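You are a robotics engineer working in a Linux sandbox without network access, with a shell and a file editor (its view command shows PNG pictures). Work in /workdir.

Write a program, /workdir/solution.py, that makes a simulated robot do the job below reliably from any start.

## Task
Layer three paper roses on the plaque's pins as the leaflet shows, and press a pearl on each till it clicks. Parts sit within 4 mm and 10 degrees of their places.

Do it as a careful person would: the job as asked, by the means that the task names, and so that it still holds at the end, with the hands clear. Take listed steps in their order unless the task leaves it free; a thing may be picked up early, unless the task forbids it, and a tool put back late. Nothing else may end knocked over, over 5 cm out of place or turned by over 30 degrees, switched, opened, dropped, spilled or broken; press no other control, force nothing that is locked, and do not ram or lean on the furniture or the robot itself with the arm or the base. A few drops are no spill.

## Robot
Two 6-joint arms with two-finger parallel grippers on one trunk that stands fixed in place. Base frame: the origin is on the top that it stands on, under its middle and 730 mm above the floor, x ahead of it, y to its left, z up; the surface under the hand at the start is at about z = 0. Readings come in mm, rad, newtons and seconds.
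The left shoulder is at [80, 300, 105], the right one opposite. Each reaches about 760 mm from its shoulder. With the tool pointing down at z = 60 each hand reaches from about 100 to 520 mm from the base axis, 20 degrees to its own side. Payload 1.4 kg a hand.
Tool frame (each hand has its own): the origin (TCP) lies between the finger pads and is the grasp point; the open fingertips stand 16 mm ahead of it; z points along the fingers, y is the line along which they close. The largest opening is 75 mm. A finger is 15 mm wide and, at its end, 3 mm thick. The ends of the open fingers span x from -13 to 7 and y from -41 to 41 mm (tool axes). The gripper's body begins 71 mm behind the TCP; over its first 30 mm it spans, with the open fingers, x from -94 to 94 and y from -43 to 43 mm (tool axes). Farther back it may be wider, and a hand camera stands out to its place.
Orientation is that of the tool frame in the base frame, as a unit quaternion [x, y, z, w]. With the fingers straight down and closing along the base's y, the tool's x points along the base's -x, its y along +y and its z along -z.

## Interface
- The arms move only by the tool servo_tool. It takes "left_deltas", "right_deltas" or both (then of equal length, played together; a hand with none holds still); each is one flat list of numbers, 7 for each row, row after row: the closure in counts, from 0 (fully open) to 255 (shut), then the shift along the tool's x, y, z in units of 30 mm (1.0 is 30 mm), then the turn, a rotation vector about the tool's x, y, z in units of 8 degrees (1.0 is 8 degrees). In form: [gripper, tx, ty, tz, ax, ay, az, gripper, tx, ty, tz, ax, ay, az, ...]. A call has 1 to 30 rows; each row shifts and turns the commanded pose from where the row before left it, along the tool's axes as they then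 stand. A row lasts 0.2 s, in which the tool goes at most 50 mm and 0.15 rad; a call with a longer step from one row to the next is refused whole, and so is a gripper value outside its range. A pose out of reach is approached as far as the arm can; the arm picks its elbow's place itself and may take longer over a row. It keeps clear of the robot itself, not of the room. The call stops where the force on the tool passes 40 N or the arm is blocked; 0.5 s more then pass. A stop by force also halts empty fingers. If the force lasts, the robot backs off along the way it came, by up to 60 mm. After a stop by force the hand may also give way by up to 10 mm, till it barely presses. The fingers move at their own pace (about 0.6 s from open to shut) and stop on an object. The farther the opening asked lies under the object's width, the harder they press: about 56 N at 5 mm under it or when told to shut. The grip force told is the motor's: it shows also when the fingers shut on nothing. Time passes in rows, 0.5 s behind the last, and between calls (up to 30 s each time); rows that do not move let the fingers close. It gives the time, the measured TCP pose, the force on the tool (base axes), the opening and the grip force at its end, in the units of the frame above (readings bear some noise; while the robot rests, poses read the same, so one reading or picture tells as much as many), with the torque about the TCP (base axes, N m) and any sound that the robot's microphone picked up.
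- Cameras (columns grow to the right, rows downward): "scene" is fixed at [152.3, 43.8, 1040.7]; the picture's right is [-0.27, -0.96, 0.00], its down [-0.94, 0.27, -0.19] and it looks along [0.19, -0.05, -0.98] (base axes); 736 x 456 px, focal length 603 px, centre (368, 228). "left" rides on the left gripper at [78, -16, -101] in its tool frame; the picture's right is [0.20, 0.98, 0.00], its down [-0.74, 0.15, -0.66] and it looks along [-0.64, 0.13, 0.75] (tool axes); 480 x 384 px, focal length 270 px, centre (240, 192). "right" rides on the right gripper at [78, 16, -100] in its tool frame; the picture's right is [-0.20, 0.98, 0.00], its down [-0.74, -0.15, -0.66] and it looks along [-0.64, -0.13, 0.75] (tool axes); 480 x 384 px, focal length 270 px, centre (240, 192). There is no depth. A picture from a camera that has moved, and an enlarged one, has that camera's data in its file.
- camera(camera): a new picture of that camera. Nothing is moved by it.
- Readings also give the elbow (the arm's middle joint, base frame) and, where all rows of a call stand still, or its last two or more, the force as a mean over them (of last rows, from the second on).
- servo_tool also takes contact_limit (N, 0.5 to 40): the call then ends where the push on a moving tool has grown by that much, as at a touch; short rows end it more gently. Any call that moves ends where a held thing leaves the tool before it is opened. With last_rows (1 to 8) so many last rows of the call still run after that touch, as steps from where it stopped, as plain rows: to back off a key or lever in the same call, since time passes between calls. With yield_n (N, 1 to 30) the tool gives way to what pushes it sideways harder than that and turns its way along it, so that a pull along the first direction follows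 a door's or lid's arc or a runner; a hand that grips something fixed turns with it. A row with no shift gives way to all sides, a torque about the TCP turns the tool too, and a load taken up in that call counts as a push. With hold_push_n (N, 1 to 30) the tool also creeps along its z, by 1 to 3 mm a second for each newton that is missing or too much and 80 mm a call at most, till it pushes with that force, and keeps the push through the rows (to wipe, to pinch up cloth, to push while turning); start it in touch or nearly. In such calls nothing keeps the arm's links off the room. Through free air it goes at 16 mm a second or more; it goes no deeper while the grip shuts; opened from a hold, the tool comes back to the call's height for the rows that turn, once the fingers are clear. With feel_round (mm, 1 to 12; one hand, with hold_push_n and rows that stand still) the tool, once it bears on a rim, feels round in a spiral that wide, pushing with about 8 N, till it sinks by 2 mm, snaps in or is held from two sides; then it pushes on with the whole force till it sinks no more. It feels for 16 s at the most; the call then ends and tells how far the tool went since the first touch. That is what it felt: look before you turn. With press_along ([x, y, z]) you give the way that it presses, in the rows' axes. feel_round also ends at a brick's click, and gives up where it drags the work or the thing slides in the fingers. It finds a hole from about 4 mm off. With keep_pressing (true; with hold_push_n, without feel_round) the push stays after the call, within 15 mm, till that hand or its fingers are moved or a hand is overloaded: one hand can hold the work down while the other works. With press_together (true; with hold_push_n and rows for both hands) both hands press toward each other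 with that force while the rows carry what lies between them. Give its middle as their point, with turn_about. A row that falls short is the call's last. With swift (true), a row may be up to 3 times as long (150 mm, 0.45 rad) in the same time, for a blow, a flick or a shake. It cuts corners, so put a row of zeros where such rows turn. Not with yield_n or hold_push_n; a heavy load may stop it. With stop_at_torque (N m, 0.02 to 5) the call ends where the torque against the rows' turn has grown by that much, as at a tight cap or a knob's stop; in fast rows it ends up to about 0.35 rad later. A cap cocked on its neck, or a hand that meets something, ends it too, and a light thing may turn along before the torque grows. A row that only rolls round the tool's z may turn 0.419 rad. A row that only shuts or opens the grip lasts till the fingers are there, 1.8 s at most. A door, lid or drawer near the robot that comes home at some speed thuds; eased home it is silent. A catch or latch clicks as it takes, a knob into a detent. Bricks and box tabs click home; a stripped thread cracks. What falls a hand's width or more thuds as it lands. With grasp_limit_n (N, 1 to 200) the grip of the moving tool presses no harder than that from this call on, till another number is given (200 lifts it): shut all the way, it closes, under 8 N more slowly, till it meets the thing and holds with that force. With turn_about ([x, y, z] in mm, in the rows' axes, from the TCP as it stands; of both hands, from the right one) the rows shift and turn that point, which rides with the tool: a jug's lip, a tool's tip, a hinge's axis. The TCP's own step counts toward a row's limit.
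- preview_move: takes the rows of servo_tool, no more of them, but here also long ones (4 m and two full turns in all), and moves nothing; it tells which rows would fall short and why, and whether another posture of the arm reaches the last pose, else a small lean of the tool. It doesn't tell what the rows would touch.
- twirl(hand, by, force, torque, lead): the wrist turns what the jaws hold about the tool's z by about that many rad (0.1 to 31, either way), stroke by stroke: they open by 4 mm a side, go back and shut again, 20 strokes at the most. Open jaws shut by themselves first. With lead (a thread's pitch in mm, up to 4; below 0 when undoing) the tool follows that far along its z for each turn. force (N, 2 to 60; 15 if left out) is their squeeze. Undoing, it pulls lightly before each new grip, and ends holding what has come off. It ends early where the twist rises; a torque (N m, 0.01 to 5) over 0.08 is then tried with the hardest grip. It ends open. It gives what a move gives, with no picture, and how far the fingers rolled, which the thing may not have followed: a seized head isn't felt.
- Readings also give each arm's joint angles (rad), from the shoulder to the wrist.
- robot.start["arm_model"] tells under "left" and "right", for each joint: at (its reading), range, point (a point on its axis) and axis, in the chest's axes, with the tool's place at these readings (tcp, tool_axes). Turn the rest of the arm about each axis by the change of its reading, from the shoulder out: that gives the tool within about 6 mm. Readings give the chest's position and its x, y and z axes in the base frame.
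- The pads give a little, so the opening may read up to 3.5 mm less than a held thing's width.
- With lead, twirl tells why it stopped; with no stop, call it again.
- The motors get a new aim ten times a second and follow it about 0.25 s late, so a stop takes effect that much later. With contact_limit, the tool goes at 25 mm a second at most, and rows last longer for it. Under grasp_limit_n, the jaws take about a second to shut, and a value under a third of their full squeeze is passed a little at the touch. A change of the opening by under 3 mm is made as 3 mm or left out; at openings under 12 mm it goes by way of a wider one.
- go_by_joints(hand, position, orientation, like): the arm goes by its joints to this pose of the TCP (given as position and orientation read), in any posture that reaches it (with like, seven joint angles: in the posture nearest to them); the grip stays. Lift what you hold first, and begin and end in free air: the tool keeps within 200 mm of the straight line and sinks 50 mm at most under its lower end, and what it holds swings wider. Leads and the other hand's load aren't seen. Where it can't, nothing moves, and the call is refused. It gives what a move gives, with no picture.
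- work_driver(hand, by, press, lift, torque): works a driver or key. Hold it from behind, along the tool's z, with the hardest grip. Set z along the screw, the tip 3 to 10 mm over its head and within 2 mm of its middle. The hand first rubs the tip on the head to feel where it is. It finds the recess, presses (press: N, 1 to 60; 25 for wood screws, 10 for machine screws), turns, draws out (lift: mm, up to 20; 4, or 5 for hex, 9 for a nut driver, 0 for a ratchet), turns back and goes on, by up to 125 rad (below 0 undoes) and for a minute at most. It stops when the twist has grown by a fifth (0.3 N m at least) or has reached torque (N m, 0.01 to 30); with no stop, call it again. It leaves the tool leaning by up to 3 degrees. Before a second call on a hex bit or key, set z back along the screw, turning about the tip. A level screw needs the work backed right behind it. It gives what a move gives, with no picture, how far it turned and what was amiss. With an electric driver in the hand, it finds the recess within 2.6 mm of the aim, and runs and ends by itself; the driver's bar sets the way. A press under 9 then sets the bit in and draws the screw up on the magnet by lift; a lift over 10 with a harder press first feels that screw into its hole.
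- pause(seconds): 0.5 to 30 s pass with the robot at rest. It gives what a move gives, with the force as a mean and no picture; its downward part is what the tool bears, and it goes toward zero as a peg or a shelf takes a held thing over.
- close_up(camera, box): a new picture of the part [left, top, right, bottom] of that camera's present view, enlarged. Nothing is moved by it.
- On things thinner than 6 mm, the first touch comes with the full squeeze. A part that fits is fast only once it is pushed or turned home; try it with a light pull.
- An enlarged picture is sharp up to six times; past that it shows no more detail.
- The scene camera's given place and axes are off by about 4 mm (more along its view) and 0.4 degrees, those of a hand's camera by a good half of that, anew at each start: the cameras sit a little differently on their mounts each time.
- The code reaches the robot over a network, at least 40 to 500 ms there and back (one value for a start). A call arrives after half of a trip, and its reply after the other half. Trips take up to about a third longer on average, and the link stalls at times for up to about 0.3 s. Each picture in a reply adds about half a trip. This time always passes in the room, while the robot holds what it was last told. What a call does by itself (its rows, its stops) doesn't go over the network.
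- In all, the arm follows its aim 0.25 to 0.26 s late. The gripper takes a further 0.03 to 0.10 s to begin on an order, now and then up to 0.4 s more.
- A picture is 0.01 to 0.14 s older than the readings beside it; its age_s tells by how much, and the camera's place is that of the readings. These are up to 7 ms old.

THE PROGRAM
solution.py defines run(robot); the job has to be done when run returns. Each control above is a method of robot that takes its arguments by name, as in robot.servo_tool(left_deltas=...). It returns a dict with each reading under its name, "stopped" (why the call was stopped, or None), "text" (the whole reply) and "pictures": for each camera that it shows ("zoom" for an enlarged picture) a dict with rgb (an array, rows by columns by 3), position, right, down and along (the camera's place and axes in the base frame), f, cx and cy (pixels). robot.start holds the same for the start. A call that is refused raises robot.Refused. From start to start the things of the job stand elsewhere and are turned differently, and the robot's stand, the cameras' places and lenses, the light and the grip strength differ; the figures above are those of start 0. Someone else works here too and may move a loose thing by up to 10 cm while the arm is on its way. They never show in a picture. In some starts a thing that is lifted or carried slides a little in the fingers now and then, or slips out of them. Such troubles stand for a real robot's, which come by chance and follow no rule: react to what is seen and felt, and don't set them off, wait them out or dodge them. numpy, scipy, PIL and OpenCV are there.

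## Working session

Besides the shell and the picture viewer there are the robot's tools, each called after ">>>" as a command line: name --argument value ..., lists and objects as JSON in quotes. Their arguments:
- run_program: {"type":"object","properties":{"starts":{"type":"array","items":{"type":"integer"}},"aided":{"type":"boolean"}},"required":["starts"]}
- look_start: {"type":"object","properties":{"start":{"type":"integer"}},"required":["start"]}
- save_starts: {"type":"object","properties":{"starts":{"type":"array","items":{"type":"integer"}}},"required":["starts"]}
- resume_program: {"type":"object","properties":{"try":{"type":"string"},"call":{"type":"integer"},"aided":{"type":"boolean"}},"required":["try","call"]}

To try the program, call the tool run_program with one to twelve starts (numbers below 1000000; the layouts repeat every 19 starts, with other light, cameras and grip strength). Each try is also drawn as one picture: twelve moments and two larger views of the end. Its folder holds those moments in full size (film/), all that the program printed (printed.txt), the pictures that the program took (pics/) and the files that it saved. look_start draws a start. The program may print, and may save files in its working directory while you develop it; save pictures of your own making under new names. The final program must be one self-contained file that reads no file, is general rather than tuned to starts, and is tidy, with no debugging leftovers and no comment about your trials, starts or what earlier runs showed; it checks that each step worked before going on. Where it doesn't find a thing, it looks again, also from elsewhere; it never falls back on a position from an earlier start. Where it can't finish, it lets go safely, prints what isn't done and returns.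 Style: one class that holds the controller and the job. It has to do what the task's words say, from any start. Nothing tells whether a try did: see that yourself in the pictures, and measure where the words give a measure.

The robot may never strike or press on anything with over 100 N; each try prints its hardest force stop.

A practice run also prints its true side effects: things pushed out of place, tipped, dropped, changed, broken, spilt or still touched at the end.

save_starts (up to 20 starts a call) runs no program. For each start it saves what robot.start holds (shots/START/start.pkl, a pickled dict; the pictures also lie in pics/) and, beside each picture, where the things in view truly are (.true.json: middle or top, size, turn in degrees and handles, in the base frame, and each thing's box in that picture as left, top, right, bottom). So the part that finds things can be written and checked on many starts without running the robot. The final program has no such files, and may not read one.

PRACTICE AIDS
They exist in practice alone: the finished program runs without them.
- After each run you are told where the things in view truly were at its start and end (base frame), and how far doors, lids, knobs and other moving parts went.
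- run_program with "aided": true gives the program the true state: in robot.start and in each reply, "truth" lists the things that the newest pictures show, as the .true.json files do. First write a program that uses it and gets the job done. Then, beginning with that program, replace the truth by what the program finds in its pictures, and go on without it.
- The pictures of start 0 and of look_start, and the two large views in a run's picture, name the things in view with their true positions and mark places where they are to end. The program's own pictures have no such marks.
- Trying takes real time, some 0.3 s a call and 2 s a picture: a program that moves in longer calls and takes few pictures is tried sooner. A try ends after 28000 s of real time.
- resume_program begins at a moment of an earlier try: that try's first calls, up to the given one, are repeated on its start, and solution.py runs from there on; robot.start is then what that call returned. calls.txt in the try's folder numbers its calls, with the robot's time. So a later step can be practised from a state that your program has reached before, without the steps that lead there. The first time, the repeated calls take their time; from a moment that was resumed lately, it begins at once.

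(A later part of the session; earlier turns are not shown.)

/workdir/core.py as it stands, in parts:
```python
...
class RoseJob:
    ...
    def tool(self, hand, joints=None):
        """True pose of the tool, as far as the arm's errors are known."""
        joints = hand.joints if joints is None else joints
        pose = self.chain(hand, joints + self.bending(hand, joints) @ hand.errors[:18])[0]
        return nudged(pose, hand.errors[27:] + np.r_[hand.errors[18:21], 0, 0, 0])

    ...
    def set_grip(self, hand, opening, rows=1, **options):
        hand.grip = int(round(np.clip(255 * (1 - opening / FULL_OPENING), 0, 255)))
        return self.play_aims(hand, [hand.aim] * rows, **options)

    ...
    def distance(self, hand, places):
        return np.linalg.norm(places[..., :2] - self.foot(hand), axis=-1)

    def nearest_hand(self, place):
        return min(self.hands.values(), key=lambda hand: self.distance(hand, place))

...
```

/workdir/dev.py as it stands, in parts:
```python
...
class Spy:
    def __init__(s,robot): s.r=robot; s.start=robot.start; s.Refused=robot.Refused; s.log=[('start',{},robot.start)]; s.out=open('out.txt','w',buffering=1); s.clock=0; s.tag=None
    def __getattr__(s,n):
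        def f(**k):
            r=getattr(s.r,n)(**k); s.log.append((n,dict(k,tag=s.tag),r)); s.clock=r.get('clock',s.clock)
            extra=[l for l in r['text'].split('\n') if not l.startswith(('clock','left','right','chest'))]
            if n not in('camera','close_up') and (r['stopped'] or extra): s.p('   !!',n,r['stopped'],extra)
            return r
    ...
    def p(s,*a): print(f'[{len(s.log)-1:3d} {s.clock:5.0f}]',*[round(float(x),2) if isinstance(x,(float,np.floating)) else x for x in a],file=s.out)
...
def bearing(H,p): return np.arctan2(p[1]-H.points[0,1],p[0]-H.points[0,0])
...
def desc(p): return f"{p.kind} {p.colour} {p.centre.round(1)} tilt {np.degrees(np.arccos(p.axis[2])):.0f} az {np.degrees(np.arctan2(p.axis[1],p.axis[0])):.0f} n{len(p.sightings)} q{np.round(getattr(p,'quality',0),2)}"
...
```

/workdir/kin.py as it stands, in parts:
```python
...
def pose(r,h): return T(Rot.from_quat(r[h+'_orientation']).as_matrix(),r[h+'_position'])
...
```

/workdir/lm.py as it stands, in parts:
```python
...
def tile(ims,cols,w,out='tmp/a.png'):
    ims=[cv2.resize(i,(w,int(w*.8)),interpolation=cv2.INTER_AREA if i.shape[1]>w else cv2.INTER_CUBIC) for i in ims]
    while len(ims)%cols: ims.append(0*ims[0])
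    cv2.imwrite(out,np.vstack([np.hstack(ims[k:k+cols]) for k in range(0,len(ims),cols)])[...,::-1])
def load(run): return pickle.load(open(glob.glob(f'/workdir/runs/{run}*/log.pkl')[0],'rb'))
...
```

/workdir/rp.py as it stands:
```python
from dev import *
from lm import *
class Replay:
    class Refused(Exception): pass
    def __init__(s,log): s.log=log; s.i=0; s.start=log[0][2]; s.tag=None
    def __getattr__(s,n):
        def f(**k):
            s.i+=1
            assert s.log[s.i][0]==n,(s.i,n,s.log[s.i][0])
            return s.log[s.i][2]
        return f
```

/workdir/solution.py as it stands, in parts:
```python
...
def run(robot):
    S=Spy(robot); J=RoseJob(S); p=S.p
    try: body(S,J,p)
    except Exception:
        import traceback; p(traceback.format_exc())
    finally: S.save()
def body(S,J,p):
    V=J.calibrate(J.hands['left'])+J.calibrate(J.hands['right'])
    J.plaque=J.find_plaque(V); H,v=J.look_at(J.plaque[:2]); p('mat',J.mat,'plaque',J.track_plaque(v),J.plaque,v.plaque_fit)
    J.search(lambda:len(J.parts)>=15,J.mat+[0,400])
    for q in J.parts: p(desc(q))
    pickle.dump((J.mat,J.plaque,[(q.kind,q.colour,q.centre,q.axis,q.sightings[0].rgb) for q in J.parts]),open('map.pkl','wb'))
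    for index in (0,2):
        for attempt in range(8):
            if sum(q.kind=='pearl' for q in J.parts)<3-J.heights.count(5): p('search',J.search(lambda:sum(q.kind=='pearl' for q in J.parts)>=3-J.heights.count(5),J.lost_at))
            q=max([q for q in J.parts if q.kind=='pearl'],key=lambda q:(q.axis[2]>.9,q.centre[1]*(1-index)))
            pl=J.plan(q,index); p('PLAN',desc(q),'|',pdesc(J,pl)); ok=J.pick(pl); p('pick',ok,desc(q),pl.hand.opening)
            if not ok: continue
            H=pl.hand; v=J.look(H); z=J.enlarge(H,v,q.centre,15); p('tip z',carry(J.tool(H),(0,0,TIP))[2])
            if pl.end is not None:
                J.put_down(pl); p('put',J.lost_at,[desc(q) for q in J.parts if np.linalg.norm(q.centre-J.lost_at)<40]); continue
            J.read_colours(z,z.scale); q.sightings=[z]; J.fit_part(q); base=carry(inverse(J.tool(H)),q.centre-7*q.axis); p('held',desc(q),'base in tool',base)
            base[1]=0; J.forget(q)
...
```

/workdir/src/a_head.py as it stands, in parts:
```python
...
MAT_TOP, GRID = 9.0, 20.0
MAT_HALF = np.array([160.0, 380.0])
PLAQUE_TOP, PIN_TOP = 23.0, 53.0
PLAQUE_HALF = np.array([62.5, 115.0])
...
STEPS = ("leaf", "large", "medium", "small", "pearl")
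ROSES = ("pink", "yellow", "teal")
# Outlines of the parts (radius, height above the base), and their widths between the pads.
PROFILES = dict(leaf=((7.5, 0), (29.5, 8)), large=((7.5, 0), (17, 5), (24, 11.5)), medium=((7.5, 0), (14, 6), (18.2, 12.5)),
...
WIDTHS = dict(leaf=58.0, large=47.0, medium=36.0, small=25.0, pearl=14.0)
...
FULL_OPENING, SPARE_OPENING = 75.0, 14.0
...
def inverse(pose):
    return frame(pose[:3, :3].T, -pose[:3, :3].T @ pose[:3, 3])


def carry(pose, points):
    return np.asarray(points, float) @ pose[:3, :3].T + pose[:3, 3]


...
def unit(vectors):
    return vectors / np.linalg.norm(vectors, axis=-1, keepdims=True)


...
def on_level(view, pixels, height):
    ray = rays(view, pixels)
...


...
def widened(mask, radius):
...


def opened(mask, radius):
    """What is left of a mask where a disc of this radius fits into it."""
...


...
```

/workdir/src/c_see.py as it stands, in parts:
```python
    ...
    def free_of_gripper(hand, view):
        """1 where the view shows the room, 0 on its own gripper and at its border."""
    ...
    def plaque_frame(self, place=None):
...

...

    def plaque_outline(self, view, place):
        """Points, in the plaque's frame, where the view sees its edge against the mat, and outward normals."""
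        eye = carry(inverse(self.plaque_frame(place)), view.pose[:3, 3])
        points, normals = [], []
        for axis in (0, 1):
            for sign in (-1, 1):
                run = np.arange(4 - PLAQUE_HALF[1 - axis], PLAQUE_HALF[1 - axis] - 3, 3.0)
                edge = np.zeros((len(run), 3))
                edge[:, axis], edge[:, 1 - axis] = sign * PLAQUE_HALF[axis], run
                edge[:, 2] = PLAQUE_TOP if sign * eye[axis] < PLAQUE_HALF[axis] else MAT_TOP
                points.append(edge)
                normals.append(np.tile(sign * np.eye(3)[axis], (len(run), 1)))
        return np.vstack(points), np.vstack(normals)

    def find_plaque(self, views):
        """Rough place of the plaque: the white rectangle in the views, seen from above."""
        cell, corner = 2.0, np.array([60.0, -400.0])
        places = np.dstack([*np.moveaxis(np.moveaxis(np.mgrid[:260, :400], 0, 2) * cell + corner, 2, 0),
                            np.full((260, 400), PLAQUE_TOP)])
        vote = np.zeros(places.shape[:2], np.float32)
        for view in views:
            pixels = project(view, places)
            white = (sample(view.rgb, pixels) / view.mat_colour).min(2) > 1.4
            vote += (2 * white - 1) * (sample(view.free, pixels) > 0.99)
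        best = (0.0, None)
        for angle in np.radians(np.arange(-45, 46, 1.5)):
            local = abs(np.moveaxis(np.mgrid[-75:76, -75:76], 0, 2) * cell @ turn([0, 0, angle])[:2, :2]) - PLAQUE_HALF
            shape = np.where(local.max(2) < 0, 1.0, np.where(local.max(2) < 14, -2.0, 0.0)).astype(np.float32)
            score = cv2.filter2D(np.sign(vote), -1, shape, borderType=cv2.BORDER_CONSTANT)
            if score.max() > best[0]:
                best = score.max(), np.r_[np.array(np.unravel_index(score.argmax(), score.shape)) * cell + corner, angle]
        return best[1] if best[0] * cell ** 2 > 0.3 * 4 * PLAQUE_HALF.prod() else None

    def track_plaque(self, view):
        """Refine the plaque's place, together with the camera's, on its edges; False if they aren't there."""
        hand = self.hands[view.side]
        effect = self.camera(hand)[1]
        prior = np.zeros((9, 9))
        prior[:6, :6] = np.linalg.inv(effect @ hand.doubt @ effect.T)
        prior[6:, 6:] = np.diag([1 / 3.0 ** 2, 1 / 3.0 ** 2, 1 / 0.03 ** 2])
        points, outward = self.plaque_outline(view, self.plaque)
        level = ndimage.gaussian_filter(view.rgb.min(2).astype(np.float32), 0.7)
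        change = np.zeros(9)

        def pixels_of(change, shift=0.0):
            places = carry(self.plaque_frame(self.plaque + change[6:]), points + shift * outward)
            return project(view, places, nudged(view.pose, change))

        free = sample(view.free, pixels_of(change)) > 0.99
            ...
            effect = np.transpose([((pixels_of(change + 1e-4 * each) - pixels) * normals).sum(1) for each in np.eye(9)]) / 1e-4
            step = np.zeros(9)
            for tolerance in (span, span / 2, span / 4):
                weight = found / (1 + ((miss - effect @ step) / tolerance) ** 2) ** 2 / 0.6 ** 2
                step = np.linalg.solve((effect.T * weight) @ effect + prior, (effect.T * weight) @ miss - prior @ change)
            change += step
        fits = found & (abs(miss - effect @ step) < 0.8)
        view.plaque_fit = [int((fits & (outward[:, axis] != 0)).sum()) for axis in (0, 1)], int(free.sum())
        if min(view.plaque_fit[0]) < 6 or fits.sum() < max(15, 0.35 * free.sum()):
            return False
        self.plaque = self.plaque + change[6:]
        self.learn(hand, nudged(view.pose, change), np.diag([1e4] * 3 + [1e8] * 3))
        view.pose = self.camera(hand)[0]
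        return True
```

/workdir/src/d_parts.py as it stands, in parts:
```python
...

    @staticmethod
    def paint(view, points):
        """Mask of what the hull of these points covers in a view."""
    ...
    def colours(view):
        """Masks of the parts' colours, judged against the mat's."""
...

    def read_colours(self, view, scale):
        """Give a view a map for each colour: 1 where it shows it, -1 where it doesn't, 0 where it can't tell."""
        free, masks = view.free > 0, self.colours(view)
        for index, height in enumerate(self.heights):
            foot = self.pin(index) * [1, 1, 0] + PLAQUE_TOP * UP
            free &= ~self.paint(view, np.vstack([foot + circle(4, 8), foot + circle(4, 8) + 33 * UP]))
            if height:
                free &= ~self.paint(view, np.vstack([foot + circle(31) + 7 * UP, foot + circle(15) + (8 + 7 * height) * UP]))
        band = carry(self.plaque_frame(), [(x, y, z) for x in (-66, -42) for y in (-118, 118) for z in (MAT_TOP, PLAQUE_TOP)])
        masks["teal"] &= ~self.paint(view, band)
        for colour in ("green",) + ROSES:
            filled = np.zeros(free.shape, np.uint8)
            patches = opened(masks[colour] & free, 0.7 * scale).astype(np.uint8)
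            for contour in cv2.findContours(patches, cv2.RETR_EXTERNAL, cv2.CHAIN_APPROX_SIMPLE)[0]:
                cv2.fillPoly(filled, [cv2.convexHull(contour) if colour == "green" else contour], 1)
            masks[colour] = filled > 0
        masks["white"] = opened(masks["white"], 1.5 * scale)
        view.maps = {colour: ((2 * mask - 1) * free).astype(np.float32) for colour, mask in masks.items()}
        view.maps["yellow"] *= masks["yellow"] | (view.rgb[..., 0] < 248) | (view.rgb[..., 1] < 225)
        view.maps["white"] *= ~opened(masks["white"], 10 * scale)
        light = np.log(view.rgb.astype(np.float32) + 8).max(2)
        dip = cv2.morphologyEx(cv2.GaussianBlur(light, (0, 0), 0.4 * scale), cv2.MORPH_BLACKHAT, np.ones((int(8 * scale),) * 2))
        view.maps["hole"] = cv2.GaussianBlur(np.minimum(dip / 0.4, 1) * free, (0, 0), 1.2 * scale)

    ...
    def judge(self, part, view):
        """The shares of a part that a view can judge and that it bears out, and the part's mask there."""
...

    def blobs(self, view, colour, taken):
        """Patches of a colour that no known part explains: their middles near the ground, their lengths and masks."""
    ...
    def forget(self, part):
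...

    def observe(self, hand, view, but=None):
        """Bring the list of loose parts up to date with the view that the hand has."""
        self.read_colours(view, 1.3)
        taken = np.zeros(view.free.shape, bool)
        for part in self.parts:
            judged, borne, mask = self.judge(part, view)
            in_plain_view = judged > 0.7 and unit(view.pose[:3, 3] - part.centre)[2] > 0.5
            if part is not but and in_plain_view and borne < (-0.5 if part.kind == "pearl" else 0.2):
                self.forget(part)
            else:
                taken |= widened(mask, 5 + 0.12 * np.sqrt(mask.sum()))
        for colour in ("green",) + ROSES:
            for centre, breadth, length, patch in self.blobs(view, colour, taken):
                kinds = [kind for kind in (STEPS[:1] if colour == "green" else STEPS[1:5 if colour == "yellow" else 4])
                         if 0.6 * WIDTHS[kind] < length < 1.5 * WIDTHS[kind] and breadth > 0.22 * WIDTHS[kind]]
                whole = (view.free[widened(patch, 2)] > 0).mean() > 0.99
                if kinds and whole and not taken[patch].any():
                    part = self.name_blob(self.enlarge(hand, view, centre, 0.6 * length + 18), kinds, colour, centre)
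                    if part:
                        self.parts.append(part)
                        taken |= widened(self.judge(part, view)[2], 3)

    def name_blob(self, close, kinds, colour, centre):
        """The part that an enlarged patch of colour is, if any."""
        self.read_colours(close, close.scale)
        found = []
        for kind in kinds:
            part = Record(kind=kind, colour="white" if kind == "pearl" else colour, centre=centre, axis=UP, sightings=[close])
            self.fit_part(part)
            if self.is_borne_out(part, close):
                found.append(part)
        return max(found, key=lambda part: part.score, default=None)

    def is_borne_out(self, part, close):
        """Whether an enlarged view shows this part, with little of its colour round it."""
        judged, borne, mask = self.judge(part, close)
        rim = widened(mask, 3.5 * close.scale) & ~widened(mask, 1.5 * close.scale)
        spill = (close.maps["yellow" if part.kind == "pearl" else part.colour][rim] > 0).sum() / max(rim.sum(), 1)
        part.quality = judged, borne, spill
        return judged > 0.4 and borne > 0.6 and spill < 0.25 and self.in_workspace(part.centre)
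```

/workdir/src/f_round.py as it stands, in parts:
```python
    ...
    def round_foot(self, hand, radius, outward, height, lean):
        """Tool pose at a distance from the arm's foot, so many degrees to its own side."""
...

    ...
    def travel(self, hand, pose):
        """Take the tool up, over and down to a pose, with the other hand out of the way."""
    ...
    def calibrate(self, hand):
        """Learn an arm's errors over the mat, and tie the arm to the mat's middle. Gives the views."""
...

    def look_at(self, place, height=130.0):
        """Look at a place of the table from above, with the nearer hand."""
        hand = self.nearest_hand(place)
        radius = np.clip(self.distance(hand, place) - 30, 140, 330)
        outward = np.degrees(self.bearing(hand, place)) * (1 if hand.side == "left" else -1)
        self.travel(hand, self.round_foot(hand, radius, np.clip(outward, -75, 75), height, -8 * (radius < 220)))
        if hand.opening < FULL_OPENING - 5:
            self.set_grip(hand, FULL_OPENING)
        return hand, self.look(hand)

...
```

View /workdir/tmp/a.png

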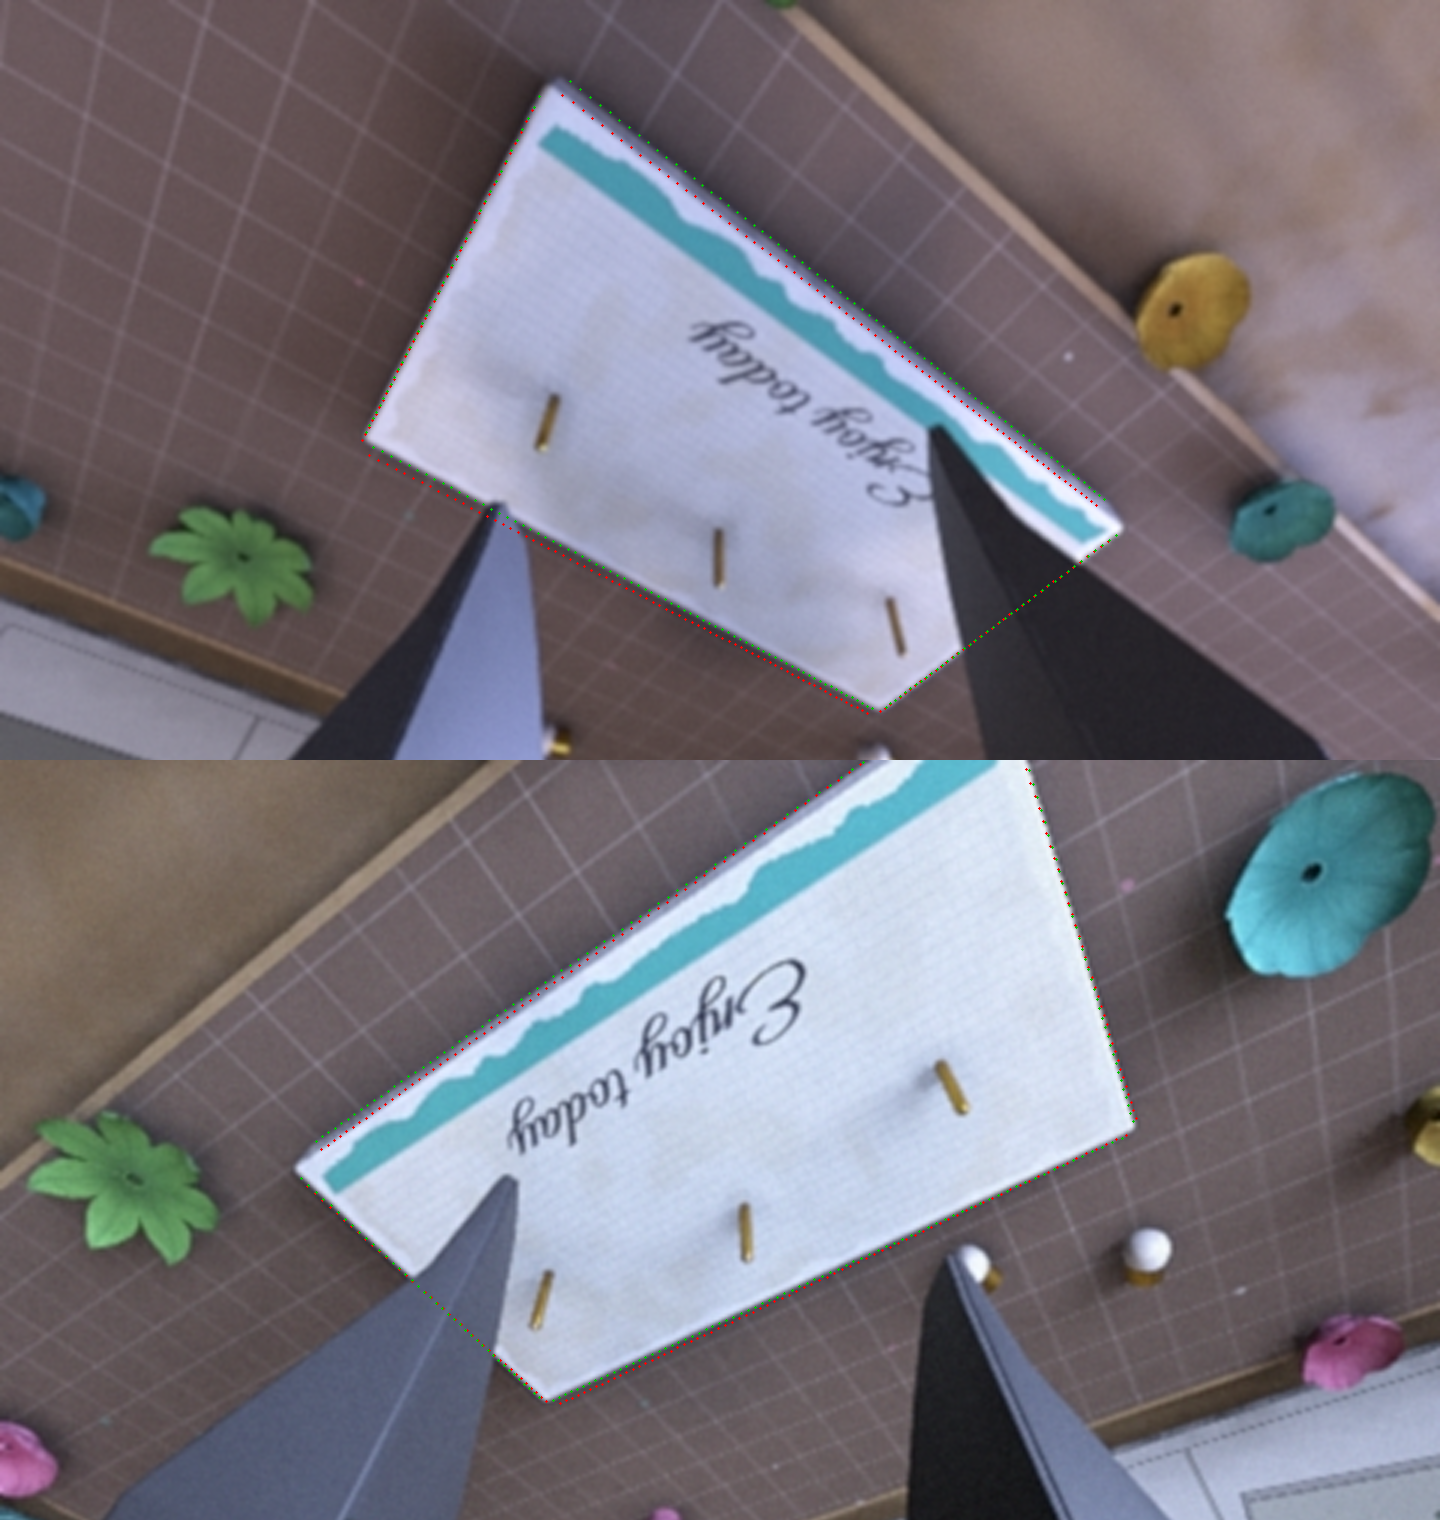

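```bash
cd /workdir && python - <<'E'
s=open('src/c_see.py').read()
old=s[s.index("    def plaque_outline"):s.index("    def find_plaque")]
new='''    def plaque_outline(self, view):
        """Points, in the plaque's frame, where the view sees its top edge right against the mat, and outward normals."""
        eye = carry(inverse(self.plaque_frame()), view.pose[:3, 3])
        points, normals = [np.zeros((0, 3))], [np.zeros((0, 3))]
        for axis in (0, 1):
            for sign in (-1, 1):
                if sign * eye[axis] < PLAQUE_HALF[axis] + 4:
                    run = np.arange(4 - PLAQUE_HALF[1 - axis], PLAQUE_HALF[1 - axis] - 3, 3.0)
                    edge = np.full((len(run), 3), PLAQUE_TOP)
                    edge[:, axis], edge[:, 1 - axis] = sign * PLAQUE_HALF[axis], run
                    points.append(edge)
                    normals.append(np.tile(sign * np.eye(3)[axis], (len(run), 1)))
        return np.vstack(points), np.vstack(normals)

'''
s=s.replace(old,new).replace("self.plaque_outline(view, self.plaque)","self.plaque_outline(view)")
s=s.replace('''        if min(view.plaque_fit[0]) < 6 or fits.sum() < max(15, 0.35 * free.sum()):
''','''        unmoved = np.linalg.norm(change[6:] * [1, 1, 100]) < 1.0
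        if (min(view.plaque_fit[0]) < 6 and not unmoved) or fits.sum() < max(15, 0.35 * free.sum()):
''')
open('src/c_see.py','w').write(s)

s=open('src/d_parts.py').read()
old=s[s.index("    @staticmethod\n    def colours"):s.index("    def read_colours")]
new='''    def colours(self, view):
        """Masks of the parts' colours, judged against the mat's; yellow must be stronger against the wooden table."""
        level = np.log((cv2.GaussianBlur(view.rgb.astype(np.float32), (0, 0), 0.8) + 4) / (view.mat_colour + 4))
        red, blue, light = level[..., 0] - level[..., 1], level[..., 2] - level[..., 1], level.mean(2)
        behind = on_level(view, np.dstack(np.indices(red.shape)[::-1]), MAT_TOP)[..., :2]
        over_mat = (abs(behind - self.mat) < MAT_HALF - 9).all(2)
        pink = (red > 0.18) & (blue > 0.17)
        pink &= ~ndimage.binary_propagation(opened((red > 0.4) & (red - blue > 0.5), 2), mask=red > 0.18)
        return dict(green=(red < -0.33) & (blue < -0.22), teal=(red < -0.48) & (blue >= -0.22), pink=pink,
                    yellow=(blue < np.where(over_mat, -0.26, np.minimum(-0.47 + 0.25 * light, -0.38))) & (red > -0.25),
                    white=(blue - red + 0.25 * light > 0.17) & (abs(red + 0.12) < 0.16) & (light > -0.1))

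'''
s=s.replace(old,new)
old=s[s.index("            in_plain_view ="):s.index("    def name_blob")]
new='''            in_plain_view = judged > 0.7 and unit(view.pose[:3, 3] - part.centre)[2] > 0.65
            if part is not but and in_plain_view and borne < (-0.7 if part.kind == "pearl" else -0.4):
                self.forget(part)
            else:
                taken |= widened(mask, 4 + 0.12 * np.sqrt(mask.sum()))
        for colour, possible in KINDS_OF_COLOUR.items():
            for centre, breadth, length, patch in self.blobs(view, colour, taken):
                kinds = [kind for kind in possible if 0.55 < length / WIDTHS[kind] < 1.5 and breadth > 0.25 * WIDTHS[kind]]
                whole = (view.free[widened(patch, 2)] > 0).mean() > 0.97
                if kinds and whole and not taken[widened(patch, 1)].any():
                    part = self.name_blob(self.enlarge(hand, view, centre, 0.6 * length + 18), kinds, colour, centre)
                    if part:
                        self.parts.append(part)
                        taken |= widened(self.judge(part, view)[2], 3)

'''
s=s.replace(old,new)
s=s.replace('''        spill = (close.maps["yellow" if part.kind == "pearl" else part.colour][rim] > 0).sum() / max(rim.sum(), 1)
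''','''        colours = ("white", "yellow") if part.kind == "pearl" else (part.colour,)
        spill = sum((close.maps[colour][rim] > 0).sum() for colour in colours) / max(rim.sum(), 1)
''')
s=s.replace("borne > 0.6 and spill","borne > 0.55 and spill")
open('src/d_parts.py','w').write(s)
s=open('src/a_head.py').read()
s=s.replace("# Outlines of the parts",'KINDS_OF_COLOUR = dict(green=STEPS[:1], pink=STEPS[1:4], teal=STEPS[1:4], yellow=STEPS[1:], white=STEPS[4:])\n# Outlines of the parts')
open('src/a_head.py','w').write(s)
s=open('src/f_round.py').read()
old=s[s.index("    def look_at"):]
new='''    def look_at(self, place, height=110.0):
        """Look at a place of the table from above, with the nearer hand; from higher up beyond the mat's ends."""
        hand = self.nearest_hand(place)
        radius = np.clip(self.distance(hand, place) - 30, 140, 430)
        outward = np.degrees(self.bearing(hand, place)) * (1 if hand.side == "left" else -1)
        height += 25 * (abs(place[1] - self.mat[1]) > MAT_HALF[1] - 80)
        self.travel(hand, self.round_foot(hand, radius, np.clip(outward, -75, 75), height, -8 * (radius < 220)))
        if hand.opening < FULL_OPENING - 5:
            self.set_grip(hand, FULL_OPENING)
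        return hand, self.look(hand)

    def search(self, is_found, near, rounds=3):
        """Look the table over, from near a place outward and then again from elsewhere, till something is found."""
        for offset, height in (((0, 0), 110), ((-60, 80), 140), ((10, -50), 105))[:rounds]:
            last = np.asarray(near[:2])
            places = [last, *(np.mgrid[-170:151:160, -400:401:160].reshape(2, -1).T + self.mat + offset)]
            while places and not is_found():
                hand = self.nearest_hand(last)
                cost = [np.linalg.norm(each - last) + np.linalg.norm(each - near[:2]) + 150 * (self.nearest_hand(each) is not hand)
                        for each in places]
                last = places.pop(int(np.argmin(cost)))
                self.observe(*self.look_at(last, height))
        return is_found()
'''
s=s.replace(old,new)
open('src/f_round.py','w').write(s)

s=open('dev.py').read()
s=s.replace("        def f(**k):\n","        def f(**k):\n            if len(s.log)>s.budget: raise KeyboardInterrupt('budget')\n").replace("s.tag=None\n    def __getattr__","s.tag=None; s.budget=400\n    def __getattr__")
s+='''
class Dev(RoseJob):
    def stash(s,v,**k):
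        s.robot.log[-1][1]['view']={**{a:b for a,b in vars(v).items() if a not in('free','maps','on_grid')},'grid':len(getattr(v,'on_grid',())),'mat':s.mat,'plaque':s.plaque,'heights':list(s.heights),**k}; v.call=len(s.robot.log)-1
    def look(s,h):
        v=super().look(h); s.stash(v,tool=s.tool(h),mount=h.mount,opening=h.opening); return v
    def enlarge(s,h,v,p,r):
        z=super().enlarge(h,v,p,r); s.stash(z,point=p,tool=s.tool(h),mount=h.mount,opening=h.opening); return z
    def name_blob(s,close,kinds,colour,centre):
        r=super().name_blob(close,kinds,colour,centre)
        if r is None: s.robot.p('   unnamed',kinds,colour,centre.round())
        return r
def getview(log,i):
    v=Record(**log[i][1]['view']); h=Record(side=v.side,mount=v.mount,opening=v.opening); v.free=RoseJob.free_of_gripper(h,v)
    J=RoseJob(None); J.mat,J.plaque,J.heights=v.mat,v.plaque,v.heights; return J,v
'''
open('dev.py','w').write(s)
s=open('solution.py').read()
s=s.replace("J=RoseJob(S)","J=Dev(S); S.budget=330; J.lost_at=np.array([400.,0])").replace("except Exception:","except BaseException:")
s=s.replace("J.search(lambda:len(J.parts)>=15,J.mat+[0,400])","J.search(lambda:len(J.parts)>=15,J.mat+[0,400],1)")
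s=s.replace("if sum(q.kind=='pearl' for q in J.parts)<3-J.heights.count(5): p('search',J.search(lambda:sum(q.kind=='pearl' for q in J.parts)>=3-J.heights.count(5),J.lost_at))","if not any(q.kind=='pearl' for q in J.parts): p('search',J.search(lambda:any(q.kind=='pearl' for q in J.parts),J.lost_at,1))")
s=s.replace("    for q in J.parts: p(desc(q))\n","    p('found',len(J.parts),[sum(q.kind==k for q in J.parts) for k in STEPS])\n")
open('solution.py','w').write(s)
E
sh build.sh; python - <<'E'
import sys; sys.path.insert(0,'/workdir')
from rp import *
log=pickle.load(open(f'/workdir/runs/013_start18/log.pkl','rb')); S=Replay(log); J=RoseJob(S)
V=J.calibrate(J.hands['left'])+J.calibrate(J.hands['right'])
J.plaque=J.find_plaque(V); H,v=J.look_at(J.plaque[:2]); print(J.track_plaque(v),J.plaque,v.plaque_fit)
t=time.time(); J.read_colours(v,1.3); print(time.time()-t)
for c in KINDS_OF_COLOUR: print(c,[(x[0].round(),round(x[1]),round(x[2])) for x in J.blobs(v,c,np.zeros(v.free.shape,bool))])
E
```

```text
True [339.18  -9.94  -0.  ] ([68, 56], 124)
0.046000003814697266
green [(array([ 489., -144.,   16.]), 39, 54)]
pink []
teal [(array([ 506., -212.,   16.]), 10, 21), (array([244., 153.,  16.]), 25, 32)]
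yellow [(array([218.,  64.,   7.]), 28, 33), (array([512.,  10.,  16.]), 8, 12), (array([495., 112.,  16.]), 22, 24)]
white [(array([ 258., -106.,   16.]), 22, 34), (array([239., -81.,  16.]), 4, 5), (array([275.,  42.,  30.]), 53, 371), (array([239., -61.,  16.]), 3, 4), (array([167.,  48.,   7.]), 6, 8), (array([259., -81.,  16.]), 5, 7), (array([254., -25.,  16.]), 31, 50), (array([172.,  88.,   7.]), 18, 45), (array([259., -62.,  16.]), 5, 6), (array([240.,  -4.,  16.]), 5, 6), (array([195.,  70.,   7.]), 10, 14), (array([240.,  16.,  16.]), 4, 5), (array([210.,  88.,   7.]), 7, 15), (array([259.,  12.,  16.]), 4, 17), (array([240.,  36.,  16.]), 4, 4), (array([180., 134.,   7.]), 4, 9), (array([249.,  38.,  16.]), 7, 9), (array([255.,  59.,  16.]), 22, 54), (array([240.,  56.,  16.]), 5, 6), (array([224.,  96.,   7.]), 9, 13), (array([192., 134.,   7.]), 8, 16), (array([247.,  55.,  16.]), 4, 7), (array([233.,  78.,  16.]), 4, 11), (array([224., 115.,   7.]), 6, 20), (array([ 404., -123.,   16.]), 5, 13), (array([233., 134.,  16.]), 3, 10), (array([404.,  10.,  16.]), 13, 23), (array([365.,  87.,  30.]), 22, 57), (array([240., 247.,  16.]), 7, 11), (array([260., 240.,  16.]), 8, 20), (array([435., 136.,  16.]), 15, 16)]
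```

```bash
cd /workdir; ls; cat build.sh; wc -l src/*.py; cat src/a_head.py
```

```text
__pycache__
build.sh
core.py
dev.py
grid.py
kin.py
lib.py
lm.py
mont.py
pics
rp.py
runs
s012.py
shots
solution.py
src
start0
t1.py
t10.py
t11.py
t12.py
t13.py
t14.py
t15.py
t16.py
t17.py
t18.py
t19.py
t2.py
t20.py
t21.py
t22.py
t23.py
t24.py
t25.py
t26.py
t3.py
t4.py
t5.py
t6.py
t7.py
t8.py
t9.py
tmp
cd /workdir; cat src/[a-y]_*.py > core.py
  198 src/a_head.py
  198 src/b_arm.py
  280 src/c_see.py
   16 src/d_hole.py
  172 src/d_parts.py
  133 src/e_plan.py
   79 src/f_round.py
   68 src/g_hold.py
    8 src/y_tmp.py
 1152 total
"""Layer three paper roses on the plaque's pins and press a pearl on each.

The hand cameras find their true place from the grid of the mat, which corrects the soft arms.
Lengths are in mm and angles in rad, in a frame that is tied to the mat's grid.
"""
from types import SimpleNamespace as Record

import cv2
import numpy as np
from scipy import ndimage
from scipy.spatial.transform import Rotation

SIDES = ("left", "right")
UP = np.array([0.0, 0.0, 1.0])

# The mat, the plaque and its pins (in the plaque's frame, from left to right).
MAT_TOP, GRID = 9.0, 20.0
MAT_HALF = np.array([160.0, 380.0])
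PLAQUE_TOP, PIN_TOP = 23.0, 53.0
PLAQUE_HALF = np.array([62.5, 115.0])
PINS = np.array([[12.0, 72.0], [24.0, 0.0], [12.0, -72.0]])
# The leaflet stands behind the mat and leans back: its foot from the mat's middle, half its width, its slope.
LEAFLET_FOOT, LEAFLET_HALF, LEAFLET_SLOPE = 186.0, 215.0, 0.36

# The leaflet's recipe: the kinds in their order, and the roses' colours from left to right.
STEPS = ("leaf", "large", "medium", "small", "pearl")
ROSES = ("pink", "yellow", "teal")
KINDS_OF_COLOUR = dict(green=STEPS[:1], pink=STEPS[1:4], teal=STEPS[1:4], yellow=STEPS[1:], white=STEPS[4:])
# Outlines of the parts (radius, height above the base), and their widths between the pads.
PROFILES = dict(leaf=((7.5, 0), (29.5, 8)), large=((7.5, 0), (17, 5), (24, 11.5)), medium=((7.5, 0), (14, 6), (18.2, 12.5)),
                small=((7.3, 0), (11, 7), (12.4, 13)), pearl=((6.2, 0), (6.2, 8), (6.9, 10), (6.9, 12), (6, 15), (3.5, 17.3)))
WIDTHS = dict(leaf=58.0, large=47.0, medium=36.0, small=25.0, pearl=14.0)
SQUEEZE = dict(leaf=4, large=4, medium=4, small=4, pearl=20)
# Up to this lean of the tool, in degrees, its camera still sees the hole of a held part.
HOLE_IN_VIEW = dict(leaf=24, large=20, medium=12, small=4, pearl=8)
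NAMES = dict(leaf="leaf layer", large="large petal layer", medium="medium petal layer", small="small petal layer", pearl="pearl")
MIDDLE, HUB, SLEEVE = 7.0, 4.5, 8.0

# The gripper, in its tool frame: straight pieces of one finger's outline, with sample counts.
TIP = 16.0
FINGER_OUTLINE = (((-7.0, -0.1, 14.3), (-46.7, 2.1, -29.8), 14), ((5.7, 2.5, 16.4), (6.0, 7.0, -8.1), 10),
                  ((6.2, 8.8, -15.2), (6.3, 19.8, -41.6), 12), ((6.7, 2.1, 13.9), (4.1, 2.6, 17.8), 4),
                  ((4.8, 0.3, 16.0), (-2.4, 0.2, 15.8), 5))
FULL_OPENING, SPARE_OPENING = 75.0, 14.0
LEANS = np.radians([-36, -32, -28, -22, -15, -8, 0, 4, 8, 12, 16, 20, 24, 28, 32, 36])
CLEAR_HEIGHT = 80.0
# Where each hand looks first: distance from its arm's foot, degrees to its own side, height, lean.
FIRST_LOOKS = ((360, -20, 115, 0), (370, -45, 115, 0), (210, -65, 115, -8), (140, -35, 110, -10), (140, 25, 125, -5), (250, 15, 135, 0))

# How far a joint trails its aim through friction, before anything is learnt.
FRICTION = np.array([0.006, 0.023, 0.019, 0.015, 0.012, 0.015])
FRICTION_BIAS = np.array([0.0, -0.005, 0.002, -0.001, 0.0, 0.0])
# Spread of the arm's errors: joint zeros, sag, play, base place, camera mount, local remainder.
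ERROR_SPREAD = np.r_[[0.012, 0.015, 0.025, 0.04, 0.03, 0.05], [1e-6, 0.006, 0.015, 0.02, 0.008, 1e-6], [0.0008] * 6,
                     [40.0, 40.0, 2.5], [0.7] * 3, [0.003] * 3, [0.7] * 3, [0.003] * 3]
ERROR_MEAN = np.r_[[0, -0.01, 0, 0, 0, 0], [0, 0.012, 0, 0.05, 0.005, 0],
                   [-0.003, -0.0015, -0.0005, -0.001, -0.002, -0.001], [0] * 15]


def frame(rotation=None, position=(0.0, 0.0, 0.0)):
    pose = np.eye(4)
    if rotation is not None:
        pose[:3, :3] = rotation
    pose[:3, 3] = position
    return pose


def turn(vector):
    return cv2.Rodrigues(np.asarray(vector, float))[0]


def turn_vector(rotation):
    return Rotation.from_matrix(rotation).as_rotvec()


def inverse(pose):
    return frame(pose[:3, :3].T, -pose[:3, :3].T @ pose[:3, 3])


def carry(pose, points):
    return np.asarray(points, float) @ pose[:3, :3].T + pose[:3, 3]


def difference(pose, other):
    """The shift and the turn, in outer axes, that lead from other to pose."""
    return np.r_[pose[:3, 3] - other[:3, 3], turn_vector(pose[:3, :3] @ other[:3, :3].T)]


def nudged(pose, step):
    return frame(turn(step[3:6]) @ pose[:3, :3], pose[:3, 3] + step[:3])


def unit(vectors):
    return vectors / np.linalg.norm(vectors, axis=-1, keepdims=True)


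def square_up(matrix):
    left, _, right = np.linalg.svd(np.asarray(matrix, float))
    return left @ right


def attitude(heading, lean):
    """Tool orientation with the camera behind the fingers, which lean from straight down toward the heading."""
    return turn([0, 0, heading]) @ turn([0, -lean, 0]) @ np.diag([-1.0, 1.0, -1.0])


def pose_with(rotation, place, point=(0.0, 0.0, TIP)):
    """Tool pose that brings a point of the tool, by default between the fingertips, to a place."""
    return frame(rotation, place - rotation @ point)


def circle(radius, count=48):
    angle = np.arange(count) * 2 * np.pi / count
    return radius * np.c_[np.cos(angle), np.sin(angle), np.zeros(count)]


def box_distance(offsets, half):
    """Distance of points from the edge of a centred rectangle; below zero inside."""
    beyond = abs(offsets) - half
    return np.linalg.norm(np.maximum(beyond, 0), axis=-1) + np.minimum(beyond.max(-1), 0)


def standing(axes):
    """Rotations that tip the z axis over to these directions."""
    hinge = np.cross(UP, axes + np.array([1e-9, 0, 0]))
    angle = np.arccos(np.clip(axes[..., 2:], -1, 1))
    return Rotation.from_rotvec(unit(hinge) * angle).as_matrix()


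def skin(kind):
    """Points all over a part's hull, from its middle, and their normals, as long as their share of the area."""
    corners = np.array([(0, 0), *PROFILES[kind], (0, PROFILES[kind][-1][1])], float)
    spacing, points, normals = 0.9 + WIDTHS[kind] / 25, [], []
    for first, last in zip(corners, corners[1:]):
        outward, upward = last - first
        area = np.pi * (first[0] + last[0]) * np.hypot(outward, upward)
        index = np.arange(int(area / spacing ** 2) + 1) + 0.5
        share = index / len(index)
        if outward:
            share = (np.sqrt(first[0] ** 2 + share * (last[0] ** 2 - first[0] ** 2)) - first[0]) / outward
        spokes = np.c_[np.cos(2.4 * index), np.sin(2.4 * index), 0 * index]
        points.append((first[0] + share * outward)[:, None] * spokes + np.outer(first[1] + share * upward - MIDDLE, UP))
        normals.append(unit(upward * spokes - outward * UP) * area / len(index))
    return np.vstack(points), np.vstack(normals)


def project(view, points, pose=None):
    local = carry(inverse(view.pose if pose is None else pose), points)
    return local[..., :2] / np.maximum(local[..., 2:], 1.0) * view.focal + view.centre


def rays(view, pixels, pose=None):
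    flat = (np.asarray(pixels, float) - view.centre) / view.focal
    return np.concatenate([flat, np.ones(flat.shape[:-1] + (1,))], -1) @ (view.pose if pose is None else pose)[:3, :3].T


def on_level(view, pixels, height):
    ray = rays(view, pixels)
    return view.pose[:3, 3] + ray * (height - view.pose[2, 3]) / np.minimum(ray[..., 2:], -1e-3)


def sample(image, pixels):
    """The image's values at any array of pixel places; zero outside."""
    flat = np.asarray(pixels, np.float32).reshape(-1, 2)
    padded = np.zeros((-(-len(flat) // 1024) * 1024, 2), np.float32)
    padded[:len(flat)] = flat
    values = cv2.remap(image, padded.reshape(-1, 1024, 2), None, cv2.INTER_LINEAR)
    return values.reshape((-1,) + image.shape[2:])[:len(flat)].reshape(np.shape(pixels)[:-1] + image.shape[2:])


def widened(mask, radius):
    return cv2.distanceTransform((~mask).astype(np.uint8), cv2.DIST_L2, 5) <= radius


def opened(mask, radius):
    """What is left of a mask where a disc of this radius fits into it."""
    return widened(~widened(~mask, radius), radius) & mask


def slopes(view, blur):
    """Gradients of brightness and of two hues, along the columns and along the rows."""
    level = np.log(view.rgb.astype(np.float32) + 10)
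    level = np.dstack([level.mean(2), level[..., 0] - level[..., 2], level[..., 0] - level[..., 1]])
    return [ndimage.gaussian_filter(level, (blur, blur, 0), order=order) for order in ((0, 1, 0), (1, 0, 0))]


def edge_strength(gradients, pixels, normals):
    across = sample(gradients[0], pixels) * normals[..., :1] + sample(gradients[1], pixels) * normals[..., 1:]
    return np.linalg.norm(across, axis=-1)


def outline(view, points, tangents, pose=None):
    """Pixels of points on a curve, and the curve's normals there."""
    pixels = project(view, points, pose)
    along = unit(project(view, points + 0.01 * unit(tangents), pose) - pixels + 1e-9)
    return pixels, along[..., ::-1] * [1, -1]
```

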